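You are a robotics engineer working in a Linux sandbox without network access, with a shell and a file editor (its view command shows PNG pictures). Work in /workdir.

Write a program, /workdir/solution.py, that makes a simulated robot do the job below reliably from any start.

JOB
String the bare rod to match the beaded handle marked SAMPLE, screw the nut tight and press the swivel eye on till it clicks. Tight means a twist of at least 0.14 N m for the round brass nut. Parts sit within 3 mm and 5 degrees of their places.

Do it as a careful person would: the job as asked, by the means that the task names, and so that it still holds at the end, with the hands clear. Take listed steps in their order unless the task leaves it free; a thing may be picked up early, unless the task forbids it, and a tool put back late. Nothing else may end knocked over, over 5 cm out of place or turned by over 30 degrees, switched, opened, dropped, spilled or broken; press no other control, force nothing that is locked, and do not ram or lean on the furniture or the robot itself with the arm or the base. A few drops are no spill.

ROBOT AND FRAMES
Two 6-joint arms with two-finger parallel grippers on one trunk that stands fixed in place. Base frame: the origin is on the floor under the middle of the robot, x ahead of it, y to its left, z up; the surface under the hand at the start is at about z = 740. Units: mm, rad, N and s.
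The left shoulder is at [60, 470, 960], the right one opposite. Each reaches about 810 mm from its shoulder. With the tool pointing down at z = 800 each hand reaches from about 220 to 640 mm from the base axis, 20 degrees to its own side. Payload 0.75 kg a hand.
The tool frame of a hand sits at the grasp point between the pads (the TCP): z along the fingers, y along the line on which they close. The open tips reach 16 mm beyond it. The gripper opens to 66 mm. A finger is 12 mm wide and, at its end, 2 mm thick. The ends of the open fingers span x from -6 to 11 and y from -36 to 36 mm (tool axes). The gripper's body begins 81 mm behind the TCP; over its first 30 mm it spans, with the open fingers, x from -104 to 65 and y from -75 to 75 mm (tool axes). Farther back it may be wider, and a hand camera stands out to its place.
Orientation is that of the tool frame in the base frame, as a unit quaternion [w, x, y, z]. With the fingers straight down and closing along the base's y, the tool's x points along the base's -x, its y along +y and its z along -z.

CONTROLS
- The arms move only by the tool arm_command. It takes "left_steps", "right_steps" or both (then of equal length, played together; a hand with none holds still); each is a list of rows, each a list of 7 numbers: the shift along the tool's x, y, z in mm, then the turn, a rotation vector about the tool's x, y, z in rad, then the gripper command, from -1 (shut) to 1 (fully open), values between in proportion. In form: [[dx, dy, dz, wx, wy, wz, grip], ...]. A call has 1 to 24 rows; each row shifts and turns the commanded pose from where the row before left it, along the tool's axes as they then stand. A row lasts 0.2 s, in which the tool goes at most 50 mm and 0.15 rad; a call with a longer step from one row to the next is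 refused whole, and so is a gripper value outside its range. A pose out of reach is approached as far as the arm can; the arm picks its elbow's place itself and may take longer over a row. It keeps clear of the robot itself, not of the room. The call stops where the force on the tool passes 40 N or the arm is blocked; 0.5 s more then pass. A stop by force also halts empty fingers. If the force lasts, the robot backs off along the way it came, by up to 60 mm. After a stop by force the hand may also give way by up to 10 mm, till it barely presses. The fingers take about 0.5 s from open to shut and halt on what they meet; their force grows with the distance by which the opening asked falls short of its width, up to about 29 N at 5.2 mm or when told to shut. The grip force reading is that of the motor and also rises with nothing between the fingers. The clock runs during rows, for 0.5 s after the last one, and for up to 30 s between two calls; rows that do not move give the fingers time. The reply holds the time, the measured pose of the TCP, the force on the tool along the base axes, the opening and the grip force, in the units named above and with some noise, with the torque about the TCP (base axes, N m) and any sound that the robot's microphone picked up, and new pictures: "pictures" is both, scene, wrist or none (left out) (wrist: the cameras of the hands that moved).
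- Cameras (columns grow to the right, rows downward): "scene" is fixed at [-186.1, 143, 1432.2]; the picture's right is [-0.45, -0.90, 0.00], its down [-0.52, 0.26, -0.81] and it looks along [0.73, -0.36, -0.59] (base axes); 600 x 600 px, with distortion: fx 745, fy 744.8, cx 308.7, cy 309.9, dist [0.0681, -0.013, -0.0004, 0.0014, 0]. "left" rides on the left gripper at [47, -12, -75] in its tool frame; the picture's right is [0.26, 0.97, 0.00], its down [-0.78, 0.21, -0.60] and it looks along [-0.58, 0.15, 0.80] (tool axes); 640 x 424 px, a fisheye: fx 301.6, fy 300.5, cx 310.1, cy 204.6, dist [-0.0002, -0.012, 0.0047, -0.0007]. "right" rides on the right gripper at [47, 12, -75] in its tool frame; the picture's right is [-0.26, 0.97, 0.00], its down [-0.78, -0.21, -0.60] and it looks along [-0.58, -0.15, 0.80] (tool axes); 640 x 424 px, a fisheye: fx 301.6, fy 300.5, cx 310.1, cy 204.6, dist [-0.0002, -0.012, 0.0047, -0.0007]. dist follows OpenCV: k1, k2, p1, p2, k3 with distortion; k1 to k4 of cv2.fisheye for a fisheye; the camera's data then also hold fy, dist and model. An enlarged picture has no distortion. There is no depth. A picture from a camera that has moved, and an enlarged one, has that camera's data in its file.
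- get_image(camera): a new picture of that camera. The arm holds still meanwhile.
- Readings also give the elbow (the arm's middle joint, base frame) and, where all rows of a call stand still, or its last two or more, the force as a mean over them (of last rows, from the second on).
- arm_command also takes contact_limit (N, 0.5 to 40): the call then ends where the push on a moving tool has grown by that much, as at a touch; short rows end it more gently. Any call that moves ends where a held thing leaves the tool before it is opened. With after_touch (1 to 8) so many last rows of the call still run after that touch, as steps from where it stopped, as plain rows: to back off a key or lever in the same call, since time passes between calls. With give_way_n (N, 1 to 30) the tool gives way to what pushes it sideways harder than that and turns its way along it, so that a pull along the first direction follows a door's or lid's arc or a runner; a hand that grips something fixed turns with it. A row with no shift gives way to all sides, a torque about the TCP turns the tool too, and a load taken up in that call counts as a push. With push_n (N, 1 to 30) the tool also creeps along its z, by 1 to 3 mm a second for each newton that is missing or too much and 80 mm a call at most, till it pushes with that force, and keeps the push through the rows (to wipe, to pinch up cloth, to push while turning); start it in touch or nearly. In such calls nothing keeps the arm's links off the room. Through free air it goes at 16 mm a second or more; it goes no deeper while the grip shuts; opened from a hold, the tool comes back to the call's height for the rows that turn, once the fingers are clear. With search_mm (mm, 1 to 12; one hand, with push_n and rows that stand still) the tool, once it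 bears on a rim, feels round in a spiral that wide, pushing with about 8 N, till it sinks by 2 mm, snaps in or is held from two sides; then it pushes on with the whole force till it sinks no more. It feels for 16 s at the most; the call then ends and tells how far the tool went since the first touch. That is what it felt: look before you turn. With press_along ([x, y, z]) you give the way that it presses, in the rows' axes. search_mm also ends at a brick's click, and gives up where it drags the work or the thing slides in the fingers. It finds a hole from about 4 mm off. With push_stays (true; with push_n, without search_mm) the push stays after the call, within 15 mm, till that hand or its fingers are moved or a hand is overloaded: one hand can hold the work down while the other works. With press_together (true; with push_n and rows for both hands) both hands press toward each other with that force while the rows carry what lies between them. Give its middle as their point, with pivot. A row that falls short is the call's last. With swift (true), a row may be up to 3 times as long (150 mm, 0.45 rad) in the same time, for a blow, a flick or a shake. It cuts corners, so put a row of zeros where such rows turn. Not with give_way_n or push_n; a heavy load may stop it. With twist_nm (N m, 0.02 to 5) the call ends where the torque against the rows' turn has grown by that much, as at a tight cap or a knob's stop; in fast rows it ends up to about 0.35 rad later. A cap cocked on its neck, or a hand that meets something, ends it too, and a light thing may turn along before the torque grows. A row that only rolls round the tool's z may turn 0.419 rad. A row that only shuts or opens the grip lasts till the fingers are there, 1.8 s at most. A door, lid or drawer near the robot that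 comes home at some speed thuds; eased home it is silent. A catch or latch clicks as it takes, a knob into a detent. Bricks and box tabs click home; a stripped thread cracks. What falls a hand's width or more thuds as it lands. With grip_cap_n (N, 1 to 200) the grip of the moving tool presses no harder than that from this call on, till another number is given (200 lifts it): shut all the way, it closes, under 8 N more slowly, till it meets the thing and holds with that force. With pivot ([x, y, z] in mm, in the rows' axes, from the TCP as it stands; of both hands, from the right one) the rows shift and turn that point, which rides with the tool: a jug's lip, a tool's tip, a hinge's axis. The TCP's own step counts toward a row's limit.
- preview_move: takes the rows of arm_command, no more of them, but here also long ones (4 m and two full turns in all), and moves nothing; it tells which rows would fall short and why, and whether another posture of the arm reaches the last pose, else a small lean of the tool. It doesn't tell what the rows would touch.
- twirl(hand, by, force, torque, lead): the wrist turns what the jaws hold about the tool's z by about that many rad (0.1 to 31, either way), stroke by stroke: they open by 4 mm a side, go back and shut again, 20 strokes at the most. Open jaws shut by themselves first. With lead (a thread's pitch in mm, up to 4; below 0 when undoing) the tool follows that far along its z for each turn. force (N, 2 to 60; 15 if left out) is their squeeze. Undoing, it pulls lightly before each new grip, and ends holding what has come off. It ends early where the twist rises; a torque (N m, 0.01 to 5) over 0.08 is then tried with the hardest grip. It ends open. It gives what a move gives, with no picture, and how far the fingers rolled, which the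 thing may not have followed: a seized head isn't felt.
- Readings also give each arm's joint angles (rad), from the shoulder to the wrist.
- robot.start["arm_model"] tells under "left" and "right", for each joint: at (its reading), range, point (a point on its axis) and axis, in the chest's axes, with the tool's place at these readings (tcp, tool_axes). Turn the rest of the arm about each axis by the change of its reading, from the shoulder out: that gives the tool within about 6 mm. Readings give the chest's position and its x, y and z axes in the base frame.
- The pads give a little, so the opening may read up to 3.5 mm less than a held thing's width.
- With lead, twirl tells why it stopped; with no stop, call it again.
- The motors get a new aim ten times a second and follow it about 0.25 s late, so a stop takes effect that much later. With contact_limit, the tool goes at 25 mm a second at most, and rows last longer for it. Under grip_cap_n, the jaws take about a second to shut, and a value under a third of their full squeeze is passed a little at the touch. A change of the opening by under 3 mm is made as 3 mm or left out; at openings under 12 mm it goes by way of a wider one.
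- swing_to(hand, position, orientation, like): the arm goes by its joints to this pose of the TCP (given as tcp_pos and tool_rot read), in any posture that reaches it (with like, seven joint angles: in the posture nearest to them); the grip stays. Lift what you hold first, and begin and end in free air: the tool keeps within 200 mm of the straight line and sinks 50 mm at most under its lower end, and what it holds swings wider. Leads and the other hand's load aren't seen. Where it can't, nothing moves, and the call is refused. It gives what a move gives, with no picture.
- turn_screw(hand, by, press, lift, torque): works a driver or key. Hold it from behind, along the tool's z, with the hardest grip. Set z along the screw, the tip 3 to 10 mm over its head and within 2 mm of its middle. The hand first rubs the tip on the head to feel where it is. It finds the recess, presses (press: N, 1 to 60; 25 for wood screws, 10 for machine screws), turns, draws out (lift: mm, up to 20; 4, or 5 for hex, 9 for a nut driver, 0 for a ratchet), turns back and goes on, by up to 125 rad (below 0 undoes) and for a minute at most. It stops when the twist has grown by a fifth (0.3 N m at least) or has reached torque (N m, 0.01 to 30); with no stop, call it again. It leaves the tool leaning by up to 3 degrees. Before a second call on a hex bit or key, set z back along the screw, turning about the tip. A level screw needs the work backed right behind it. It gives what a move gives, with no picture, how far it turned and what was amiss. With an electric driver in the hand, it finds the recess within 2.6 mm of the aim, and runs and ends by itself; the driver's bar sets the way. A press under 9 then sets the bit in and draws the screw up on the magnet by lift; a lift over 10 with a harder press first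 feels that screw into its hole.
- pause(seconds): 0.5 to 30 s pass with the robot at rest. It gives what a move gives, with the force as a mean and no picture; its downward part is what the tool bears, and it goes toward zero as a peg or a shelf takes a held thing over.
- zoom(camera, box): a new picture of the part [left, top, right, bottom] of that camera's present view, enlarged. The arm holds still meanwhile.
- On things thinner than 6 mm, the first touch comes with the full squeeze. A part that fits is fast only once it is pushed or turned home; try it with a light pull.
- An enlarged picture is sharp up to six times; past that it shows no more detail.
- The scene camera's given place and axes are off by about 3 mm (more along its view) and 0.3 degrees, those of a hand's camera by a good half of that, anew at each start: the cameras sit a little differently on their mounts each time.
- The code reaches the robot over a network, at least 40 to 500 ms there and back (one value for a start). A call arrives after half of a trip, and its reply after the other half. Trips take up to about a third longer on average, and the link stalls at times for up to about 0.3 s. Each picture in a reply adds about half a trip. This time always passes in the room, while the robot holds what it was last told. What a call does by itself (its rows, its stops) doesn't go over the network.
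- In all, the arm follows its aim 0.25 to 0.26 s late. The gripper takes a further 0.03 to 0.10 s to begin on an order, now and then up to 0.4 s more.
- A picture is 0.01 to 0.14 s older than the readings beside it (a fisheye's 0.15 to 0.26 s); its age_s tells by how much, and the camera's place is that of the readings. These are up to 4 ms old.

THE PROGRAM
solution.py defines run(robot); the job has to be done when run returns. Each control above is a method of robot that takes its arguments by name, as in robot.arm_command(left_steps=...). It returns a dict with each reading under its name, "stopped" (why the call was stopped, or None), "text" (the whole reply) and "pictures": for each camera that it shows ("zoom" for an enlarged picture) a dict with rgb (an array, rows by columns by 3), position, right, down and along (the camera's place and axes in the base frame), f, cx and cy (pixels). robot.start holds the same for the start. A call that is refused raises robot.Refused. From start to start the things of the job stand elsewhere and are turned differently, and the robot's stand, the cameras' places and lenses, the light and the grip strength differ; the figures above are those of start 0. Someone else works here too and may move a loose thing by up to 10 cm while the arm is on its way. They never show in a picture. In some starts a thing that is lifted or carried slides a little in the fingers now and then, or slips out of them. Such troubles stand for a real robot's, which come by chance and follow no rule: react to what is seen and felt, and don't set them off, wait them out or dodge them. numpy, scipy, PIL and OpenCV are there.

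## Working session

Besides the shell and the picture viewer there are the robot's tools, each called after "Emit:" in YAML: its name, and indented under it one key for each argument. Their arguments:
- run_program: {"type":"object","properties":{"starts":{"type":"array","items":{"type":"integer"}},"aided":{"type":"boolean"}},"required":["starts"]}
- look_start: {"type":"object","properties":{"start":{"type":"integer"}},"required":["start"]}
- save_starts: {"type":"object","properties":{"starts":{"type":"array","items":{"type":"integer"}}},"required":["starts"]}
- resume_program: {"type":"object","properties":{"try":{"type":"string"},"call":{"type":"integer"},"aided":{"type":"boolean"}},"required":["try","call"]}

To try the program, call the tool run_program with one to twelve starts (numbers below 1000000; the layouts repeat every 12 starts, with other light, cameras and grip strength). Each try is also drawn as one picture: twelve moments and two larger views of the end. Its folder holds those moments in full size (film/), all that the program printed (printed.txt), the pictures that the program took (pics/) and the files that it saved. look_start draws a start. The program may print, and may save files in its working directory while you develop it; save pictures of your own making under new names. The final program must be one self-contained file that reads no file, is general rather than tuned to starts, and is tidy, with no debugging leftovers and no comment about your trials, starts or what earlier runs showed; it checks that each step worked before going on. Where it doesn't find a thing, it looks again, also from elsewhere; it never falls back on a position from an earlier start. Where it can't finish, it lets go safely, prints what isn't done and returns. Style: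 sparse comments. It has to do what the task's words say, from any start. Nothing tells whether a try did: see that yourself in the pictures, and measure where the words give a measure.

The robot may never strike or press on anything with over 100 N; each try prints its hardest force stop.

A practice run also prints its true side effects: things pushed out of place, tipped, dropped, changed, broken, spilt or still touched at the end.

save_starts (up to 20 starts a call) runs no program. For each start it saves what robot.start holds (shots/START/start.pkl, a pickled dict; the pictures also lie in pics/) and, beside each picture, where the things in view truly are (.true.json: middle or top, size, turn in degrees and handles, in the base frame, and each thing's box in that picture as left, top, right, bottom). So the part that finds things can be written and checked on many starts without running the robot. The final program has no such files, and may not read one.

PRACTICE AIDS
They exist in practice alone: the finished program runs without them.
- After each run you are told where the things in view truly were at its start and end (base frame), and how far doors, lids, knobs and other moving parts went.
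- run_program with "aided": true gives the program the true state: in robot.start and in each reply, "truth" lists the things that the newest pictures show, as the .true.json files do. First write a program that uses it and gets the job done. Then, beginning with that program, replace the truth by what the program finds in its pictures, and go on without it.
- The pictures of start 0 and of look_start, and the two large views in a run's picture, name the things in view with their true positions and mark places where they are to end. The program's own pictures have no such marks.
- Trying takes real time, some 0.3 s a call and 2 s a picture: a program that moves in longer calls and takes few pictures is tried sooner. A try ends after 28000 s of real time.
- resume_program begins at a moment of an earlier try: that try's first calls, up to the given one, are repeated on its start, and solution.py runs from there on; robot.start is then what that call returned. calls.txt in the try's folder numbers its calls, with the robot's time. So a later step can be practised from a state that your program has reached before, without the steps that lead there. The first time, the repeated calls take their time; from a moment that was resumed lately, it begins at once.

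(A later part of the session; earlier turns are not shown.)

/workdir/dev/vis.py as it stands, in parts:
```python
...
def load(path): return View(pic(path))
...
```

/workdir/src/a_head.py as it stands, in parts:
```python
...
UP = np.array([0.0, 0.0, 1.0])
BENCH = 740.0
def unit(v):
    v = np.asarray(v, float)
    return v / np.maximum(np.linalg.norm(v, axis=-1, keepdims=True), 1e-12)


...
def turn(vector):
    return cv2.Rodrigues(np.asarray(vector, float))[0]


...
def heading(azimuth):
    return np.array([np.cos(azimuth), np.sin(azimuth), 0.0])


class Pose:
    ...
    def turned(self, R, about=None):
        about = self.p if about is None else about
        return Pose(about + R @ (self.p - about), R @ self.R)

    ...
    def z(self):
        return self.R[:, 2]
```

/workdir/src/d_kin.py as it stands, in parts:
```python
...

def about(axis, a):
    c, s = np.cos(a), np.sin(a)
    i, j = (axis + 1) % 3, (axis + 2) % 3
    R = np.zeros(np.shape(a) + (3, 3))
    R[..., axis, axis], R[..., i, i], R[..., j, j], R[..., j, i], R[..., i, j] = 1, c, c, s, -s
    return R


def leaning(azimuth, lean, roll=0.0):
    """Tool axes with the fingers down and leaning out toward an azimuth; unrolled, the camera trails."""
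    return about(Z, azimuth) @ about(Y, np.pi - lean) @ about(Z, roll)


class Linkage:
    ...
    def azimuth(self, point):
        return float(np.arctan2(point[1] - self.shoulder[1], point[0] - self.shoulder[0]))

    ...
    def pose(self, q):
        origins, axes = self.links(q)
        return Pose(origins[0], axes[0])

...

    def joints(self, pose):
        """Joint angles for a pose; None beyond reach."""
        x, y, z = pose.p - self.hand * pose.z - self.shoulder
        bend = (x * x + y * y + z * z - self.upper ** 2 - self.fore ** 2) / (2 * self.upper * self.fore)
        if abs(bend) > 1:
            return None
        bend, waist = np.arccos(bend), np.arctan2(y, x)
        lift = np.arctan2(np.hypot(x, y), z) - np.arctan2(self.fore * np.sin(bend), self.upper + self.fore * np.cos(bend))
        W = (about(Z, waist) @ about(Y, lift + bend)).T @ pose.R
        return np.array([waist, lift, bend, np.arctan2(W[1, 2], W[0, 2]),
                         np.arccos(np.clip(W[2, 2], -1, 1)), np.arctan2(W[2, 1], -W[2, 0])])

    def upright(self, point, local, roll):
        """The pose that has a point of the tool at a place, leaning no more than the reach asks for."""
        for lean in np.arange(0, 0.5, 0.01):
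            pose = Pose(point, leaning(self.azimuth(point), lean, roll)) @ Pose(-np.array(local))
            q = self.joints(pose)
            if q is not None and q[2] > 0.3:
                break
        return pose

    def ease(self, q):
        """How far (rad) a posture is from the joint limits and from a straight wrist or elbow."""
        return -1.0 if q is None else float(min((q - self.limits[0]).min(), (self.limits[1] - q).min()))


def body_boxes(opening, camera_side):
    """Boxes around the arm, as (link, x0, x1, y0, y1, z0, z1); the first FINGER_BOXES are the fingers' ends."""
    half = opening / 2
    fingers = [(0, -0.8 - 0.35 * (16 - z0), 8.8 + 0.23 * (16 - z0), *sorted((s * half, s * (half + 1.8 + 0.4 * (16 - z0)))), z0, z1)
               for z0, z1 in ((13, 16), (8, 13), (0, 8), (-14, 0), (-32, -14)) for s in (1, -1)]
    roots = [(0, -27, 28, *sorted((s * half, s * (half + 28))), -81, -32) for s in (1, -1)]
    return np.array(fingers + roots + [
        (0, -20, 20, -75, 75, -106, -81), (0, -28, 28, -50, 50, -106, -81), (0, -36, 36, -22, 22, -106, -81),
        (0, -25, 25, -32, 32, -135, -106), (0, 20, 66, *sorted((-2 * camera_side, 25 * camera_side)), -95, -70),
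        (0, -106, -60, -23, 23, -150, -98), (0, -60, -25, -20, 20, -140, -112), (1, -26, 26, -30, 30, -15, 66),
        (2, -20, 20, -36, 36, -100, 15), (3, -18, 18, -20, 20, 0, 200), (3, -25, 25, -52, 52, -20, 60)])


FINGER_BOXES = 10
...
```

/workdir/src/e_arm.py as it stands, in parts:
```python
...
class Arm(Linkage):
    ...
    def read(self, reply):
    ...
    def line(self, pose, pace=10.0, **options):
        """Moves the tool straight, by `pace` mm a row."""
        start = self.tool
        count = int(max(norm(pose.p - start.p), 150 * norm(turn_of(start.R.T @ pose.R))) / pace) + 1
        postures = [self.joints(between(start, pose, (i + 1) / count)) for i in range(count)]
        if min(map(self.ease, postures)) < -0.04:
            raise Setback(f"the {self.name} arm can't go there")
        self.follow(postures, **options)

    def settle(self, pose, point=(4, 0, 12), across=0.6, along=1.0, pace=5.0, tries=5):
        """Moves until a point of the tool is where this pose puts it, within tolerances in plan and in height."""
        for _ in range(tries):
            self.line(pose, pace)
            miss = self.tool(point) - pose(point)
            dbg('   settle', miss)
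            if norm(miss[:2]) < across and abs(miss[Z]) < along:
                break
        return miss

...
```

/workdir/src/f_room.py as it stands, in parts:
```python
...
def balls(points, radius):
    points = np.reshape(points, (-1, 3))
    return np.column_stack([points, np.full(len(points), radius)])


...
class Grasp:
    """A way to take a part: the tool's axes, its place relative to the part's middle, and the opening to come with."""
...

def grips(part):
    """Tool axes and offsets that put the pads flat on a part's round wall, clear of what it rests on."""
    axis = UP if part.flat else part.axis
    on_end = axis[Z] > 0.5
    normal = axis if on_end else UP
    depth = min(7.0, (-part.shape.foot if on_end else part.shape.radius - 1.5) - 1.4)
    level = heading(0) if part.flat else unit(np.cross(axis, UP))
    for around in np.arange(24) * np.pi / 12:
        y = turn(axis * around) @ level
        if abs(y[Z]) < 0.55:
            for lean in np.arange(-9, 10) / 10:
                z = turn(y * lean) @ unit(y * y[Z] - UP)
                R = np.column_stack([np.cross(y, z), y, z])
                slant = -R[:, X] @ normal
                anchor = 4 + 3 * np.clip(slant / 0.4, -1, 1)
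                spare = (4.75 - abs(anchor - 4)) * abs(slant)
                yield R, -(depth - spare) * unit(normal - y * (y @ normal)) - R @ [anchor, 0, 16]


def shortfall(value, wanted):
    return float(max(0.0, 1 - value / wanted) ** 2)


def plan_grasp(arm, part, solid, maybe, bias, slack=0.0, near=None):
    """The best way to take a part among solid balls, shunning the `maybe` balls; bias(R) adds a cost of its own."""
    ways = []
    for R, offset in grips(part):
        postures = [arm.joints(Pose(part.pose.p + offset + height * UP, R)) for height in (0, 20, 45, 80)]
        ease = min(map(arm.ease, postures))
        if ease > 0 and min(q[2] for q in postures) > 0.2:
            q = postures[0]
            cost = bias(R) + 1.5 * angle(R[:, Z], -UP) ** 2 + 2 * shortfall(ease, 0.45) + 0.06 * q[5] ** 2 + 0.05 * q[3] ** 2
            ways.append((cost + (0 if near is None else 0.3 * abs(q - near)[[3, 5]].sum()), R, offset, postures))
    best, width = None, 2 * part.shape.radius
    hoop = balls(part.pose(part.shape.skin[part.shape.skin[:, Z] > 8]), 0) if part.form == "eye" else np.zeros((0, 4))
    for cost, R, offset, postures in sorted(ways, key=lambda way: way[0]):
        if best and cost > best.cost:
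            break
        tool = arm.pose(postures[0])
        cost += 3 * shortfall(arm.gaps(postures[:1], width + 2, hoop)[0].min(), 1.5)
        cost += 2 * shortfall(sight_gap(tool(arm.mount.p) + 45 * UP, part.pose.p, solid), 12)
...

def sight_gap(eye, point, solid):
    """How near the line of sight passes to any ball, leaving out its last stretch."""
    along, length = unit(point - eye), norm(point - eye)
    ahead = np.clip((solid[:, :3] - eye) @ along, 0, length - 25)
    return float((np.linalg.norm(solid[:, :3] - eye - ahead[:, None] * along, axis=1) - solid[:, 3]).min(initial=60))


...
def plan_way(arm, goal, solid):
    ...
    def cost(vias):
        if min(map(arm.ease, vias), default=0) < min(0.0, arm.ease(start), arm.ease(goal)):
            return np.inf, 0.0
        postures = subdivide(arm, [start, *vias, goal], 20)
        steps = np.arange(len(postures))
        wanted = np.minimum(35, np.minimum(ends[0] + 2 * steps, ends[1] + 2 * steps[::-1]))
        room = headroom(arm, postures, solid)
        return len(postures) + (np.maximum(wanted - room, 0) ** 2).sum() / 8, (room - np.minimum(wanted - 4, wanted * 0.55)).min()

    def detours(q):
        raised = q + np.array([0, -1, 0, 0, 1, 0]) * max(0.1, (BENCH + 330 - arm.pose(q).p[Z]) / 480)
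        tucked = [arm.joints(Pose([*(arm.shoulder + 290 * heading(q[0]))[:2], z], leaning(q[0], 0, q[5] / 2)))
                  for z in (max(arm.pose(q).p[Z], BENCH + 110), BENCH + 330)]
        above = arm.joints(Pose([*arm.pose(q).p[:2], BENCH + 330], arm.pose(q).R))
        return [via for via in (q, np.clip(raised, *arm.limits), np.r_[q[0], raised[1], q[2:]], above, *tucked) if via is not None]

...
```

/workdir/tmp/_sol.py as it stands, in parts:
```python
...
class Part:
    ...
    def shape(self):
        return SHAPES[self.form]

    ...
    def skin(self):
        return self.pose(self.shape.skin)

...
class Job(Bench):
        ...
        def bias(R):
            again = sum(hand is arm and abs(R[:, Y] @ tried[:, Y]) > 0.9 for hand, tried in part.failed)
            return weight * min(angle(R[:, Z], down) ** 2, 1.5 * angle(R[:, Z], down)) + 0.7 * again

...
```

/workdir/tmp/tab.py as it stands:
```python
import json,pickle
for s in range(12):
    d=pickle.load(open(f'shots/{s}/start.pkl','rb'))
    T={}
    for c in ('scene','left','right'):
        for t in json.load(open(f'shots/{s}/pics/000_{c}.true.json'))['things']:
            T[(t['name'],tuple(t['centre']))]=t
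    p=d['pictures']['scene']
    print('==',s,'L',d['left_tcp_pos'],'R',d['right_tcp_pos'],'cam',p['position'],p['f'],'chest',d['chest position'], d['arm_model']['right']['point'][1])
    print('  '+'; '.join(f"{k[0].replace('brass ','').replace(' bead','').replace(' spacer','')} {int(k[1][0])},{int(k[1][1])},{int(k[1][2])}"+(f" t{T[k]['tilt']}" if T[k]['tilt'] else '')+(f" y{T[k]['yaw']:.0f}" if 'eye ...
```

```bash
cd /workdir && cat dev/vis.py dev/tr.py dev/aid.py show.py tmp/t14.py; python3 tmp/tab.py | head -60
```

```text
import sys, json, glob, pickle, os
import numpy as np, cv2
from PIL import Image
np.set_printoptions(precision=2, suppress=True, linewidth=200)
_src = ''.join(open(f).read() for f in sorted(glob.glob('/workdir/src/*.py')))
open('/workdir/tmp/_sol.py', 'w').write(_src)
exec(compile(_src, '/workdir/tmp/_sol.py', 'exec'))
def dbg(*a): pass
def pic(path):
    path = path[:-4] if path.endswith('.png') else path
    d = json.load(open(path + '.json')); d['rgb'] = np.asarray(Image.open(path + '.png').convert('RGB')); return d
def load(path): return View(pic(path))
def overlay(view, items, size=None, crop=None):
    im = view.rgb.copy(); k = 2
    im = cv2.resize(im, None, fx=k, fy=k, interpolation=cv2.INTER_CUBIC)
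    for shape, pose in items:
        _, px, _, outer = drawn(view, shape, pose)
        for p, o in zip((px + 0.5) * k - 0.5, outer):
            if np.abs(p).max() < 5000: cv2.circle(im, (int(p[0] * 16), int(p[1] * 16)), 40, (255, 0, 255) if o else (0, 255, 255), -1, cv2.LINE_AA, 4)
    if crop:
        c = view.project(items[0][1].p) * k; r = crop * view.scale(items[0][1].p) * k
        im = cv2.getRectSubPix(im, (int(2 * r), int(2 * r)), tuple(float(x) for x in c))
    if size: im = cv2.resize(im, (size, int(size * im.shape[0] / im.shape[1])), interpolation=cv2.INTER_AREA)
    return im
def label(im, text):
    im = np.ascontiguousarray(im)
    for i, t in enumerate(text.split('\n')):
        cv2.putText(im, t, (3, 13 + 14 * i), 0, 0.42, (0, 0, 0), 3, cv2.LINE_AA); cv2.putText(im, t, (3, 13 + 14 * i), 0, 0.42, (255, 255, 0), 1, cv2.LINE_AA)
    return im
def mosaic(ims, cols, out='/workdir/tmp/a.png'):
    h = max(i.shape[0] for i in ims); w = max(i.shape[1] for i in ims)
    W = np.zeros((h * -(-len(ims) // cols), w * cols, 3), np.uint8)
    for k, i in enumerate(ims): W[k // cols * h:k // cols * h + i.shape[0], k % cols * w:k % cols * w + i.shape[1]] = i
    Image.fromarray(W).save(out)
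KINDS={'brass end cup':('cup','brass'),'brown bead':('bead','brown'),'black bead':('bead','black'),'yellow bead':('bead','yellow'),'long red bead':('long','red'),'cream spacer':('spacer','cream'),'teal spacer':('spacer','teal'),'pink spacer':('spacer','pink'),'round brass nut':('nut','brass'),'swivel eye':('eye','brass')}
def truth_of(d):
    T={}
    for n,name,kw,r in pickle.load(open(d+'/log.pkl','rb')):
        for t in r.get('truth') or []:
            if not any(k[0]==t['name'] and norm(np.array(k[1])-t['centre'])<5 for k in T): T[t['name'],tuple(t['centre'])]=t
    return list(T.values())
def pics_of(d):
    """(file, camera, last reading) for each picture after the start"""
    fs=[f for f in sorted(glob.glob(d+'/pics/*.png'),key=lambda f:int(os.path.basename(f).split('_')[0])) if '/000_' not in f]; out=[]; last=None
    for n,name,kw,r in pickle.load(open(d+'/log.pkl','rb')):
        if 'right_tcp_pos' in r: last=r
        if name in ('zoom','get_image') and len(out)<len(fs): out.append((fs[len(out)],kw['camera'],dict(last,n=n)))
    return out
class Stub:
    def __init__(s, d):
        s.d = d; s.pics = {r['n']: f for f, c, r in pics_of(d)}; s.n = 0; s.t = 0
        s.start = dict(pickle.load(open(d + '/log.pkl', 'rb'))[0][3])
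        s.start['pictures'] = {c: dict(p, rgb=np.zeros((600, 600, 3) if c == 'scene' else (424, 640, 3), 'uint8')) for c, p in s.start['pictures'].items()}
    def zoom(s, camera, box): return {'pictures': {'zoom': pic(s.pics[s.n])}}
def restore(d, n):
    global REC
    class U(pickle.Unpickler):
        def persistent_load(s, n): return globals()[n]
    job = U(open(f'{d}/job{n}.pkl', 'rb')).load(); REC = job.robot = Stub(d); REC.n = n
    for a in job.arms: a.robot = REC; a.lens['rgb'] = np.zeros((424, 640, 3), 'uint8')
    return job
def saves(d): return sorted(int(f.split('job')[-1][:-4]) for f in glob.glob(d + '/job*.pkl'))
def true_of(robot, *names):
    r = robot.get_image(camera='scene')
    return [(t['name'][-6:], t['centre'], t['yaw'], t['tilt'], t['foot_top_z']) for t in r.get('truth', []) if any(n in t['name'] for n in names)]
KINDS={'brass end cup':('cup','brass'),'brown bead':('bead','brown'),'black bead':('bead','black'),'yellow bead':('bead','yellow'),'long red bead':('long','red'),'cream spacer':('spacer','cream'),'teal spacer':('spacer','teal'),'pink spacer':('spacer','pink'),'round brass nut':('nut','brass'),'swivel eye':('eye','brass')}
def aided_job(robot):
    J = Job(robot)
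    for a in J.arms:
        a.take_aim(); a.line(a.tool.shifted(UP * max(0, 1060 - a.tool.p[2]) - 60 * heading(a.q[0])), 25)
    for a in J.arms: J.park(a)
    robot.get_image(camera='scene'); T = list({(t['name'], tuple(t['centre'])): t for t in robot.start['truth'] + robot.truth}.values())
    rod = [np.array(t['centre']) - ([185, -85, 0] if 'sample' in t['name'] else np.zeros(3)) for t in T if 'rod' in t['name'] or 'sample' in t['name']][0]
    J.tip = np.array([*rod[:2], 972.]); J.rod = Mark(J.tip, 4); J.tip_mark = Mark(J.tip, 4); J.sample = Mark(J.tip + [185, -85, 30], 4); J.stack = 797
    for t in T:
        if t['name'] in KINDS and norm((t['centre'] - rod)[:2]) > 10:
            J.parts.append(Part(KINDS[t['name']][1], KINDS[t['name']][0], Pose(t['centre'], FLIP if t['tilt'] == 180 else turn([1.8, 0, 0]) if 'eye' in t['name'] else None), .5))
    a = J.main; az = a.azimuth(J.tip)
    for lean, roll, h in ((.45, .6, 65), (.3, -.6, 50)):
        J.go(a, Pose(J.tip + h * UP, leaning(az, lean, roll))); v = a.look(J.tip, 45); J.find_tip(a, v, 18)
        v = a.look(a.tool.p, 45); v.hidden[:] = 0; v.pose = a.tool.inverse() @ v.pose; a.find_camera(v)
    return J
"""usage: show.py cols cell run:call ..."""
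import sys; exec(open('/workdir/dev/vis.py').read())
cols,cell=int(sys.argv[1]),int(sys.argv[2]); ims=[]; last=None
for a in sys.argv[3:]:
    if ':' in a: last,a=a.split(':')
    r,s=last.split('_'); d=f'/workdir/runs/{int(r):03d}_start{s}'
    f={r['n']:f for f,c,r in pics_of(d)}[int(a)]
    ims.append(label(cv2.resize(pic(f)['rgb'],(cell,cell),interpolation=cv2.INTER_AREA),f'{last}:{a}'))
mosaic(ims,cols)
exec(open('dev/vis.py').read())
job=restore('runs/012_start3',292); arm=job.main
print(arm.offset,arm.shoulder,job.sample,job.rod,job.stack)
for p in job.parts: print(p,p.pose.p.round(),round(p.score,2),end='; ')
part=job.choose('brown','bead',0); print(part.pose.p,part.pose.z)
solid=job.solid(arm,part)
out=[]
for R,offset in grips(part):
    ps=[arm.joints(Pose(part.pose.p+offset+h*UP,R)) for h in (0,20,45,80)]
    e=min(map(arm.ease,ps))
    if e>-0.3:
        g,low=arm.gaps(ps,36,solid)
        out.append((e,*ps[0][2:],angle(R[:,2],-UP),g[:,:10].min(),g[:,10:].min(),g.min(0).argmin(),low[:,10:].min()))
print(np.array(sorted(out,key=lambda o:-o[7])[:14]))
== 0 L [287.4, 20.9, 1070.3] R [283.7, -348.0, 1078.0] cam [-186.1  143.  1432.2] 745.0 chest [0.1, -0.1, 960.0] [60.0, -470.0, 0.0]
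  bare handle rod 465,-270,860 y-90; black 536,-635,749; black 630,-212,749; end cup 455,-525,754 t180; end cup 644,-267,746; brown 392,-328,749; brown 444,-400,757; cream 516,-129,752; cream 551,-338,744; long red 591,-464,763; round nut 574,-259,744; swivel eye 573,78,746 t103 y134; teal 259,-187,744; teal 294,-385,744
== 1 L [368.2, 197.0, 1018.0] R [275.0, -87.0, 1065.5] cam [-326.4  338.6 1218.4] 573.6 chest [0.2, -0.0, 960.2] [60.0, -470.0, 0.0]
  bare handle rod 465,-70,860 y-90; black 370,-233,757; black 559,-70,749; end cup 283,138,746; end cup 395,-352,754 t180; brown 365,-100,749; brown 533,-165,749; cream 303,81,744; cream 357,82,744; long red 584,72,763; round nut 498,-417,744; swivel eye 408,-11,746 t103 y95; teal 439,-155,744; teal 517,134,752; yellow 483,91,757
== 2 L [348.7, 50.5, 1016.0] R [350.8, -225.1, 1042.2] cam [-232.9  289.3 1411.8] 627.4 chest [0.0, -0.3, 960.0] [60.0, -470.0, 0.0]
  bare handle rod 465,-170,860 y-90; black 342,-168,749; black 730,-302,749; end cup 343,77,746; end cup 456,-440,754 t180; brown 280,-179,749; brown 402,155,749; cream 391,-213,744; cream 599,-13,752; long red 477,-74,755; round nut 600,-165,744; swivel eye 466,-219,749 t85 y165; teal 553,-36,750 t35; teal 649,-118,744; yellow 486,7,757
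== 3 L [338.0, 99.1, 1017.4] R [356.7, -216.9, 1070.2] cam [-104.8  226.  1494.9] 633.1 chest [0.1, 0.2, 959.8] [60.0, -470.0, 0.0]
  bare handle rod 465,-170,860 y-90; bead board 405,8,744; black 344,-265,749; black 592,-85,749; end cup 309,0,750 t50; end cup 455,-425,754 t180; brown 543,-201,749; brown 675,-150,749; cream 451,-50,752; cream 680,-408,744; long red 530,-429,763; round nut 488,-506,744; swivel eye 345,163,746 t103 y-15; teal 354,-477,744; teal 391,-202,744
== 4 L [370.4, 192.2, 1017.6] R [272.3, -95.0, 1087.6] cam [ 273.1  329.5 1861.4] 746.9 chest [0.1, -0.0, 959.9] [60.0, -470.0, 0.0]
  bead board 500,139,744; black 414,-41,752 t25; black 557,-395,749 t180; end cup 455,-325,754 t180; end cup 572,72,754; brown 548,-139,749; brown 636,131,749; cream 498,9,744; cream 561,233,750 t40; long red 681,-279,755; round nut 298,-131,744; swivel eye 252,68,746 t103 y103; teal 420,270,744; teal 597,-57,744; yellow 441,77,757
== 5 L [351.3, 27.0, 1015.6] R [321.7, -267.4, 1124.2] cam [ -65.8  150.8 1598.8] 574.8 chest [0.2, -0.0, 960.0] [60.0, -470.0, 0.0]
  black 570,-600,753 t39; black 682,-195,749; end cup 451,-570,754 t180; end cup 550,-27,754; brown 349,-194,749; brown 573,-237,749; cream 572,-333,744; cream 663,-459,744; long red 308,-491,755; round nut 403,-328,744; swivel eye 361,23,746 t103 y-96; teal 294,-384,744; teal 458,-52,752
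== 6 L [364.4, 203.3, 1018.2] R [337.2, -101.1, 1017.0] cam [ 563.6  430.7 2170.2] 817.8 chest [0.1, 0.1, 959.9] [60.0, -470.0, 0.0]
  bare handle rod 465,-70,860 y-90; black 284,132,749; black 628,-290,749; end cup 398,-344,754 t180; end cup 578,161,754; brown 482,-151,749; brown 517,-210,757; cream 549,-139,744; cream 589,-61,744; long red 334,42,755; round nut 393,-102,744; swivel eye 312,-18,746 t103 y-152; teal 486,-375,752; teal 499,233,750 t37; yellow 460,84,757
== 7 L [282.0, 61.5, 1062.0] R [355.0, -219.6, 1044.0] cam [ 530.3  149.6 1842.3] 600.1 chest [0.1, -0.1, 960.1] [60.0, -470.0, 0.0]
  bare handle rod 465,-270,860 y-90; black 544,-280,749; black 573,-173,753 t38; end cup 379,47,746; end cup 409,-583,754 t180; brown 526,-205,749; brown 644,-113,749; cream 357,-276,744; cream 614,-424,744; long red 550,-345,755; round nut 482,-366,744; swivel eye 548,76,746 t103 y158; teal 424,-370,744; teal 606,-244,744; yellow 455,-135,757
== 8 L [333.4, 116.4, 1017.0] R [362.7, -206.1, 1017.9] cam [ 749.   267.1 1827.7] 693.7 chest [0.1, -0.0, 959.9] [60.0, -470.0, 0.0]
  bare handle rod 465,-170,860 y-90; black 364,-327,749; black 635,-200,752 t26; end cup 455,-425,754 t180; end cup 554,157,746; brown 483,-54,757; brown 588,-386,757; cream 552,20,752; cream 720,-323,744; long red 316,-427,755; round nut 601,-282,752; swivel eye 475,-220,750 t120 y-29; teal 609,-56,744; teal 645,-428,744; yellow 410,-68,757
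== 9 L [341.0, 90.1, 1017.0] R [402.7, -227.6, 1017.7] cam [ -52.3  423.8 2038.8] 791.5 chest [0.0, 0.0, 960.0] [60.0, -470.0, 0.0]
  bare handle rod 465,-220,860 y-90; black 364,-233,749; end cup 461,-475,754 t180; end cup 596,126,746; brown 318,-259,749; brown 691,-173,749; cream 342,-172,744; cream 510,-231,749 t28; finished sample handle 650,-305,875; long red 540,-10,763; round nut 318,-420,744; swivel eye 601,-177,746 t103 y-2; teal 341,81,744; yellow 462,-76,757
== 10 L [332.3, 118.3, 1018.0] R [349.4, -229.0, 1054.5] cam [-371.6  664.1 1659.8] 817.8 chest [-0.0, -0.1, 960.1] [60.0, -470.0, 0.0]
  bare handle rod 465,-170,860 y-90; black 420,173,749; black 595,-263,749; end cup 254,-28,746; end cup 349,-361,754 t180; brown 358,94,749; brown 718,-404,749; cream 358,-109,744; cream 427,-243,752; long red 547,-133,755; pink 412,-305,752; round nut 375,-37,744; swivel eye 650,-91,746 t103 y175; teal 361,-191,744; teal 399,-509,744
== 11 L [349.4, 45.0, 1015.9] R [325.1, -261.9, 1093.0] cam [-240.8  331.1 1447.7] 817.8 chest [0.0, 0.0, 960.0] [60.0, -470.0, 0.0]
  bead board 430,-62,744; black 482,-322,753 t38; black 553,-345,749; end cup 357,85,746; end cup 475,-546,754 t180; brown 278,-401,749; brown 657,-172,749; cream 541,-269,744; cream 555,-625,744; long red 502,-130,763; round nut 534,-217,744; swivel eye 653,-229,746 t103 y98; teal 364,20,752; teal 598,-266,744; yellow 369,-121,757
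```

```bash
cd /workdir && grep -h -E "closed" runs/012_start*/trace.txt | awk '{print $3}' | sort -n | tr '\n' ' '; echo; grep -h -E "tip through" runs/012_start*/trace.txt | head -40 | awk '{printf "%s ", $3}'; echo; grep -h -E "down -7 " runs/012_start*/trace.txt | head -40; grep -h -E "down|closed" runs/018_start0/trace.txt runs/013_start0/trace.txt; cat runs/021_start0/trace.txt | cut -c1-200; cat tmp/tab.py
```

```text
22.0 22.0 22.0 22.0 22.0 22.0 22.0 22.0 22.0 22.0 22.0 22.0 22.0 22.0 22.3 22.3 22.3 22.3 22.5 22.5 22.6 22.6 22.6 22.6 22.6 22.6 22.6 22.6 22.6 22.6 22.6 22.6 22.6 22.6 22.9 22.9 22.9 22.9 22.9 22.9 22.9 22.9 22.9 22.9 23.0 23.3 23.4 23.5 23.5 23.7 23.7 23.7 23.9 23.9 23.9 24.0 24.0 25.8 25.9 26.0 26.2 26.5 26.5 26.7 26.7 26.7 26.9 26.9 26.9 26.9 26.9 
0.69 0.68 0.69 0.65 0.76 0.67 0.73 0.67 0.81 0.66 0.57 0.47 0.66 0.61 0.7 0.84 0.66 0.72 0.79 0.69 0.33 0.55 0.77 0.64 0.65 0.66 0.72 0.67 0.75 0.82 0.68 
  down -7 [ 0.76  0.26 -0.08] [0.6 1.4 3.7]
  down -7 [-0.05 -0.56 -0.16] [1.4 0.6 3.4]
  down -7 [-0.33  0.82  0.82] [1.1 0.8 2.8]
  down -7 [-0.17  0.29  1.04] [1.3 0.5 3.6]
  down -7 [-0.14  0.06 -0.19] [1.3 1.6 4.5]
  down -7 [-0.35  0.72 -0.53] [1.  0.9 2.4]
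  down -7 [-0.5  -0.16 -0.33] [1.2 0.3 3.7]
  down -7 [0.75 0.33 0.63] [-0.1  0.1  3.3]
  down -7 [-0.06  0.39  2.04] [1.3 0.3 3.6]
  down -7 [ 0.08 -0.25  0.5 ] [1.3 0.  3. ]
  down -7 [-0.59  1.23 -0.98] [2.2 1.5 3.1]
  down -7 [-0.58  1.33 -0.44] [1.  1.  2.4]
  down -7 [-0.33 -0.8  -2.34] [2.2 2.3 2.9]
  down -7 [-0.3   0.49 -0.32] [12.2  8.1  1.7]
  down -7 [-0.48 -0.71  1.43] [10.7  7.5  0.5]
  down -7 [-0.85 -1.55 -1.81] [-5.4 -6.4 -1. ]
  down -7 [ 0.71 -0.27 -0.25] [12.5  8.3  1.9]
  down -7 [-1.58  1.82  0.1 ] [0.3 0.2 3.2]
  down -7 [-0.29  0.74  0.62] [0.1 0.4 1.9]
  down -7 [-0.34  0.97  0.99] [0.5 0.9 3.2]
  down -7 [-0.1   0.48  1.34] [0.1 0.4 3.2]
  down -7 [-0.05 -0.41  0.19] [-1.3 -1.1  1.9]
  down -7 [ 0.45 -0.75 -0.05] [-2.5 -0.2  1.9]
  down -7 [-0.95 -0.14 -2.12] [2.4 2.5 2.6]
  down -7 [ 0.61 -0.53  1.08] [-0.3  0.   2.6]
  down -7 [ 0.04 -0.43  0.4 ] [11.4  7.8  2.4]
  down -7 [0.45 0.23 2.45] [9.1 9.  2.5]
  down -7 [-1.33 -0.62 -0.99] [-1.6 -1.5  2.3]
  down -7 [ 0.78 -1.03 -3.73] [-0.5  0.6  3.5]
  down -7 [ 0.25 -0.56 -0.35] [-0.2  0.6  3.2]
  down -7 [ 0.53  1.34 -0.48] [8.2 5.5 0.7]
  down 10 1 [ 0.22  0.05 -0.51] [-6.   0.2  2.6] [-0.14  0.06 -0.2 ] 15.0
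  down 13 -1 [ 0.71  0.29 -0.55] [-5.5  1.6  3.2] [-0.16  0.05 -0.16] 15.0
  down 16 -3 [ 0.09  0.19 -1.12] [-5.1  0.1  2.9] [-0.14  0.05 -0.24] 15.0
  down 19 -5 [-0.27 -0.   -0.76] [ 1.2 -0.8  5.1] [ 0.06 -0.03  0.11] 15.0
  down 22 -7 [ 0.99 -0.09  0.95] [-1.1  0.1  8.8] [-0.12  0.01 -0.07] 15.0
  down 25 -9 [ 1.36 -0.11  2.99] [-1.9  0.4 10.9] [-0.16  0.04 -0.12] 15.0
  down 28 -12 [ 1.87 -0.18  5.97] [-1.8 -0.6 12.2] [-0.14  0.02 -0.08] 15.0
  down 31 -16 [ 1.74 -0.33  9.7 ] [-2.2  0.1 14. ] [ 0.09 -0.06 -0.03] 15.0
  closed 12 18.4 [ 1.72 -0.18 12.85]
  down 24 1 [-0.36  0.27 -0.12] [-1.8 -1.   1.6] [-0.06  0.27 -0.01] 18.4
  down 27 -1 [ 0.51  1.23 -0.49] [2.1 1.  2.9] [-0.19  0.21  0.02] 18.4
  down 30 -3 [ 0.02  1.04 -0.7 ] [10.2  5.2  1.7] [-0.09  0.24 -0.01] 18.4
  down 33 -5 [-0.16  1.08  0.51] [9.  3.3 0.8] [-0.13  0.24  0.03] 18.4
  down 36 -7 [-0.11  1.1   1.26] [ 0.7 -0.1  2.5] [-0.16  0.12  0.02] 18.4
  down 39 -9 [-0.1   0.04 -0.23] [-1.7 -1.2  0.8] [ 0.07 -0.08 -0.04] 18.4
press 3 0 [ 0.54  0.09 -2.5 ] [ 5.1  3.  10.1] 4.6 [('el eye', [466.0, -269.0, 984.0], 177.0, 0, [965.0, 1003.0]), ('le rod', [465.0, -269.0, 860.0], -90.0, 0, [748.0, 972.0])]
  pull 6 [0.33 0.15 3.71] [-7.7 -4.4 -3. ] 4.6 [('el eye', [466.0, -269.0, 990.0], 177.0, 0, [971.0, 1009.0]), ('le rod', [465.0, -270.0, 860.0], -90.0, 0, [748.0, 972.0])]
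press 10 8 [-0.2   0.08 -2.69] [ 3.9  1.9 15.8] 4.6 [('el eye', [465.0, -268.0, 984.0], 177.0, 0, [965.0, 1003.0]), ('le rod', [465.0, -269.0, 860.0], -90.0, 0, [748.0, 972.0])]
  pull 13 [-0.08  0.18  2.72] [-7.3 -3.1 -4.5] 4.6 [('el eye', [466.0, -268.0, 989.0], 177.0, 0, [970.0, 1008.0]), ('le rod', [465.0, -269.0, 860.0], -90.0, 0, [748.0, 972.0])]
  # 17 arm_command heard: snap
press 17 14 [-0.18 -0.03 -3.59] [ 4.9  1.3 21.6] 4.6 [('el eye', [465.0, -269.0, 983.0], 177.0, 0, [964.0, 1002.0]), ('le rod', [465.0, -269.0, 860.0], -90.0, 0, [748.0, 972.0])]
  pull 20 [-0.    0.39  5.72] [ 0.6  0.7 -5.5] 4.6 [('el eye', [466.0, -268.0, 992.0], 177.0, 0, [973.0, 1011.0]), ('le rod', [466.0, -269.0, 870.0], -90.0, 0, [758.0, 981.0])]
press 24 20 [-1.58 -0.86 -3.48] [ 5.9  3.  15.3] 4.6 [('el eye', [464.0, -270.0, 983.0], 177.0, 0, [964.0, 1002.0]), ('le rod', [465.0, -270.0, 860.0], -90.0, 0, [748.0, 972.0])]
  pull 27 [-0.44 -0.23  6.9 ] [ 1.  -0.1 -4.1] 4.6 [('el eye', [465.0, -269.0, 993.0], 177.0, 0, [974.0, 1012.0]), ('le rod', [465.0, -269.0, 870.0], -90.0, 0, [758.0, 982.0])]
press 31 26 [-0.34 -0.03 -3.78] [ 3.4  1.7 35.7] 4.6 [('el eye', [465.0, -269.0, 983.0], 177.0, 0, [964.0, 1002.0]), ('le rod', [465.0, -269.0, 860.0], -90.0, 0, [748.0, 972.0])]
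  pull 34 [-0.21  0.54  2.32] [-9.7 -5.  -5.3] 4.6 [('el eye', [465.0, -268.0, 989.0], 177.0, 0, [970.0, 1008.0]), ('le rod', [465.0, -269.0, 866.0], -90.0, 0, [754.0, 978.0])]
press 38 31 [-1.48 -0.93 -3.51] [ 1.4  0.8 23.2] 4.6 [('el eye', [464.0, -270.0, 983.0], 177.0, 0, [964.0, 1002.0]), ('le rod', [465.0, -270.0, 860.0], -90.0, 0, [748.0, 972.0])]
  pull 41 [ 0.14 -0.09  1.43] [-9.4 -4.8 -7.2] 4.6 [('el eye', [466.0, -269.0, 988.0], 177.0, 0, [969.0, 1007.0]), ('le rod', [465.0, -269.0, 865.0], -90.0, 0, [753.0, 977.0])]
real 174.59 cpu 0.91
import json,pickle
for s in range(12):
    d=pickle.load(open(f'shots/{s}/start.pkl','rb'))
    T={}
    for c in ('scene','left','right'):
        for t in json.load(open(f'shots/{s}/pics/000_{c}.true.json'))['things']:
            T[(t['name'],tuple(t['centre']))]=t
    p=d['pictures']['scene']
    print('==',s,'L',d['left_tcp_pos'],'R',d['right_tcp_pos'],'cam',p['position'],p['f'],'chest',d['chest position'], d['arm_model']['right']['point'][1])
    print('  '+'; '.join(f"{k[0].replace('brass ','').replace(' bead','').replace(' spacer','')} {int(k[1][0])},{int(k[1][1])},{int(k[1][2])}"+(f" t{T[k]['tilt']}" if T[k]['tilt'] else '')+(f" y{T[k]['yaw']:.0f}" if 'eye' in k[0] or 'rod' in k[0] else '') for k in sorted(T) if 'letter' not in k[0]))
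```

```bash
cd /workdir && cp -r src tmp/src_before_024 && python3 - <<'EOF'
import re
def sub(path, old, new):
    s = open(path).read(); assert s.count(old) == 1, (path, old, s.count(old)); open(path, 'w').write(s.replace(old, new))
sub('src/a_head.py', 'return self.R[:, 2]', 'return self.R[..., Z]')
s = open('src/d_kin.py').read()
a, b = s.index('    def joints(self, pose):'), s.index('def body_boxes')
s = s[:a] + '''    def joints(self, pose):
        """Joint angles for a pose, or for many at once; beyond reach, the elbow's bend is below zero."""
        x, y, z = np.moveaxis(pose.p - self.hand * pose.z - self.shoulder, -1, 0)
        cosine = (x * x + y * y + z * z - self.upper ** 2 - self.fore ** 2) / (2 * self.upper * self.fore)
        bend, waist = np.arccos(np.clip(cosine, -1, 1)), np.arctan2(y, x)
        lift = np.arctan2(np.hypot(x, y), z) - np.arctan2(self.fore * np.sin(bend), self.upper + self.fore * np.cos(bend))
        W = np.einsum("...ki,...kj->ij...", about(Z, waist) @ about(Y, lift + bend), pose.R)
        return np.stack([waist, lift, bend - np.maximum(cosine - 1, 0), np.arctan2(W[1, 2], W[0, 2]),
                         np.arccos(np.clip(W[2, 2], -1, 1)), np.arctan2(W[2, 1], -W[2, 0])], -1)

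    def ease(self, q):
        """How far (rad) postures are from the joint limits and from a straight wrist or elbow."""
        return np.minimum(q - self.limits[0], self.limits[1] - q).min(-1)

    def in_reach(self, pose):
        """The pose, leaning out about the fingers' ends as far as the reach asks for."""
        ends = pose(ENDS)
        leans = (pose.turned(turn(lean * heading(self.azimuth(ends) - np.pi / 2)), ends) for lean in np.arange(0, 0.6, 0.01))
        return next((leant for leant in leans if self.joints(leant)[2] > 0.25), pose)

    def upright(self, point, roll, local=ENDS):
        """The pose with the fingers down that has a point of the tool at a place."""
        return self.in_reach(Pose(point, leaning(self.azimuth(point), 0, roll)) @ Pose(-np.array(local)))


''' + s[b:]
s = s.replace('def about(axis, a):', 'ENDS = np.array([4.0, 0.0, 16.0])\n\n\ndef about(axis, a):')
open('src/d_kin.py', 'w').write(s)

sub('src/e_arm.py', 'if min(map(self.ease, postures)) < -0.04:', 'if self.ease(postures).min() < -0.04:')
sub('src/e_arm.py', 'point=(4, 0, 12), across=0.6', 'point=ENDS, across=0.8')

s = open('src/f_room.py').read()
a, b = s.index('def grips(part):'), s.index('def sight_gap')
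s = s[:a] + '''def grips(part):
    """Tool axes and offsets that put the pads flat on a part's round wall, clear of what it rests on."""
    axis = UP if part.flat else part.axis
    on_end = axis[Z] > 0.5
    normal = axis if on_end else UP
    depth = min(7.0, (-part.shape.foot if on_end else part.shape.radius - 1.5) - 1.4)
    level = heading(0) if part.flat else unit(np.cross(axis, UP))
    lines = [y for y in (turn(axis * around) @ level for around in np.arange(48) * np.pi / 24) if abs(y[Z]) < 0.55]
    y, z = np.moveaxis([(y, turn(y * lean) @ unit(y * y[Z] - UP)) for y in lines for lean in np.arange(-14, 15) * 0.07], 1, 0)
    R = np.stack([np.cross(y, z), y, z], -1)
    slant = -R[..., X] @ normal[:, None]
    aside = 3 * np.clip(slant / 0.4, -1, 1)
    spare = (4.75 - abs(aside)) * abs(slant)
    return R, (spare - depth) * unit(normal - y * (y @ normal)[:, None]) - R @ ENDS - aside * R[..., X]


def shortfall(value, wanted):
    return np.maximum(0.0, 1 - value / wanted) ** 2


def plan_grasp(arm, part, solid, maybe, bias, slack=0.0, near=None):
    """The best way to take a part among solid balls, shunning the `maybe` balls; bias(axes) adds costs of its own."""
    axes, offsets = grips(part)
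    ways = arm.joints(Pose(part.pose.p + offsets[:, None] + np.outer((0, 20, 45, 80), UP), axes[:, None]))
    ease, q = np.minimum(arm.ease(ways), 3 * (ways[..., 2] - 0.2)).min(1), ways[:, 0]
    costs = bias(axes) + 1.5 * np.arccos(-axes[:, Z, Z].clip(-1)) ** 2 + 2 * shortfall(ease, 0.45) + 0.06 * q[:, 5] ** 2 + 0.05 * q[:, 3] ** 2
    if near is not None:
        costs += 0.3 * abs(q - near)[:, [3, 5]].sum(1)
    best, width = None, 2 * part.shape.radius
    hoop = balls(part.pose(part.shape.skin[part.shape.skin[:, Z] > 8]) if part.form == "eye" else [], 0)
    for k in sorted(np.flatnonzero(ease > 0), key=lambda k: costs[k]):
        cost, postures = costs[k], ways[k]
        if best and cost > best.cost:
            break
        gaps = arm.gaps(postures[:1], width + 9, solid)[0]
        if gaps.min() + slack < 0.3 or best and cost + 5 * shortfall(gaps[:, FINGER_BOXES:].min(), 32) > best.cost:
            continue
        cost += 3 * shortfall(arm.gaps(postures[:1], width + 2, hoop)[0].min(), 1.5)
        cost += 2 * shortfall(sight_gap(arm.pose(postures[2])(arm.mount.p), part.pose.p, solid), 12)
        for spare in (16, 9):
            gaps, lowest = arm.gaps(postures, width + spare, solid)
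            fingers, body = gaps[:, :FINGER_BOXES].min() + slack, gaps[:, FINGER_BOXES:].min()
            if fingers < 0.3 or body + slack < 3 or lowest[:, FINGER_BOXES:].min() < BENCH + 14:
                continue
            total = (cost + 0.04 * (16 - spare) + 3 * shortfall(fingers, 7) + 5 * shortfall(body, 32)
                     + 2 * shortfall(arm.gaps(postures[:1], width + spare, maybe)[0].min(), 5))
            if not best or total < best.cost:
                best = Grasp(axes[k], offsets[k], width + spare, total)
            if total - cost < 0.25:
                break
    return best


''' + s[b:]
s = s.replace("if min(map(arm.ease, vias), default=0) < min(0.0, arm.ease(start), arm.ease(goal)):", "if any(arm.ease(via) < min(0.0, arm.ease(start), arm.ease(goal)) for via in vias):")
s = s.replace("        return [via for via in (q, np.clip(raised, *arm.limits), np.r_[q[0], raised[1], q[2:]], above, *tucked) if via is not None]", "        return q, np.clip(raised, *arm.limits), np.r_[q[0], raised[1], q[2:]], above, *tucked")
open('src/f_room.py', 'w').write(s)
EOF
python3 - <<'EOF'
import json
d=json.load(open('/workdir/shots/2/pics/000_scene.true.json'))
for t in d['things']:
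    if 'letter' not in t['name']: print({k:v for k,v in t.items() if k!='box'})
EOF
```

```text
{'name': 'brass end cup', 'centre': [343.0, 77.0, 746.0], 'size': [24.0, 23.0, 12.0], 'yaw': 125.0, 'tilt': 0, 'foot_top_z': [740.0, 752.0]}
{'name': 'brown bead', 'centre': [280.0, -179.0, 749.0], 'size': [28.0, 27.0, 18.0], 'yaw': -138.0, 'tilt': 0, 'foot_top_z': [740.0, 758.0]}
{'name': 'cream spacer', 'centre': [599.0, -13.0, 752.0], 'size': [25.0, 24.0, 8.0], 'yaw': 162.0, 'tilt': 0, 'foot_top_z': [748.0, 756.0]}
{'name': 'black bead', 'centre': [342.0, -168.0, 749.0], 'size': [28.0, 27.0, 18.0], 'yaw': -20.0, 'tilt': 0, 'foot_top_z': [740.0, 758.0]}
{'name': 'teal spacer', 'centre': [553.0, -36.0, 750.0], 'size': [25.0, 24.0, 8.0], 'yaw': 98.0, 'tilt': 35, 'foot_top_z': [738.0, 761.0]}
{'name': 'long red bead', 'centre': [477.0, -74.0, 755.0], 'size': [28.0, 27.0, 30.0], 'yaw': -153.0, 'tilt': 0, 'foot_top_z': [740.0, 770.0]}
{'name': 'teal spacer', 'centre': [649.0, -118.0, 744.0], 'size': [25.0, 24.0, 8.0], 'yaw': 97.0, 'tilt': 0, 'foot_top_z': [740.0, 748.0]}
{'name': 'black bead', 'centre': [730.0, -302.0, 749.0], 'size': [28.0, 27.0, 18.0], 'yaw': 12.0, 'tilt': 0, 'foot_top_z': [740.0, 758.0]}
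{'name': 'cream spacer', 'centre': [391.0, -213.0, 744.0], 'size': [25.0, 24.0, 8.0], 'yaw': 14.0, 'tilt': 0, 'foot_top_z': [740.0, 748.0]}
{'name': 'brown bead', 'centre': [402.0, 155.0, 749.0], 'size': [28.0, 27.0, 18.0], 'yaw': 11.0, 'tilt': 0, 'foot_top_z': [740.0, 758.0]}
{'name': 'brass end cup', 'centre': [456.0, -440.0, 754.0], 'size': [24.0, 23.0, 12.0], 'yaw': 89.0, 'tilt': 180, 'foot_top_z': [748.0, 760.0]}
{'name': 'round brass nut', 'centre': [600.0, -165.0, 744.0], 'size': [20.0, 19.0, 9.0], 'yaw': -104.0, 'tilt': 0, 'foot_top_z': [740.0, 749.0]}
{'name': 'swivel eye', 'centre': [466.0, -219.0, 749.0], 'size': [26.0, 15.0, 38.0], 'yaw': 165.0, 'tilt': 85, 'foot_top_z': [740.0, 759.0]}
{'name': 'bare handle rod', 'centre': [465.0, -170.0, 860.0], 'size': [26.0, 20.0, 224.0], 'yaw': -90.0, 'tilt': 0, 'foot_top_z': [748.0, 972.0]}
{'name': 'yellow bead', 'centre': [486.0, 7.0, 757.0], 'size': [28.0, 27.0, 18.0], 'yaw': 83.0, 'tilt': 0, 'foot_top_z': [748.0, 766.0]}
```

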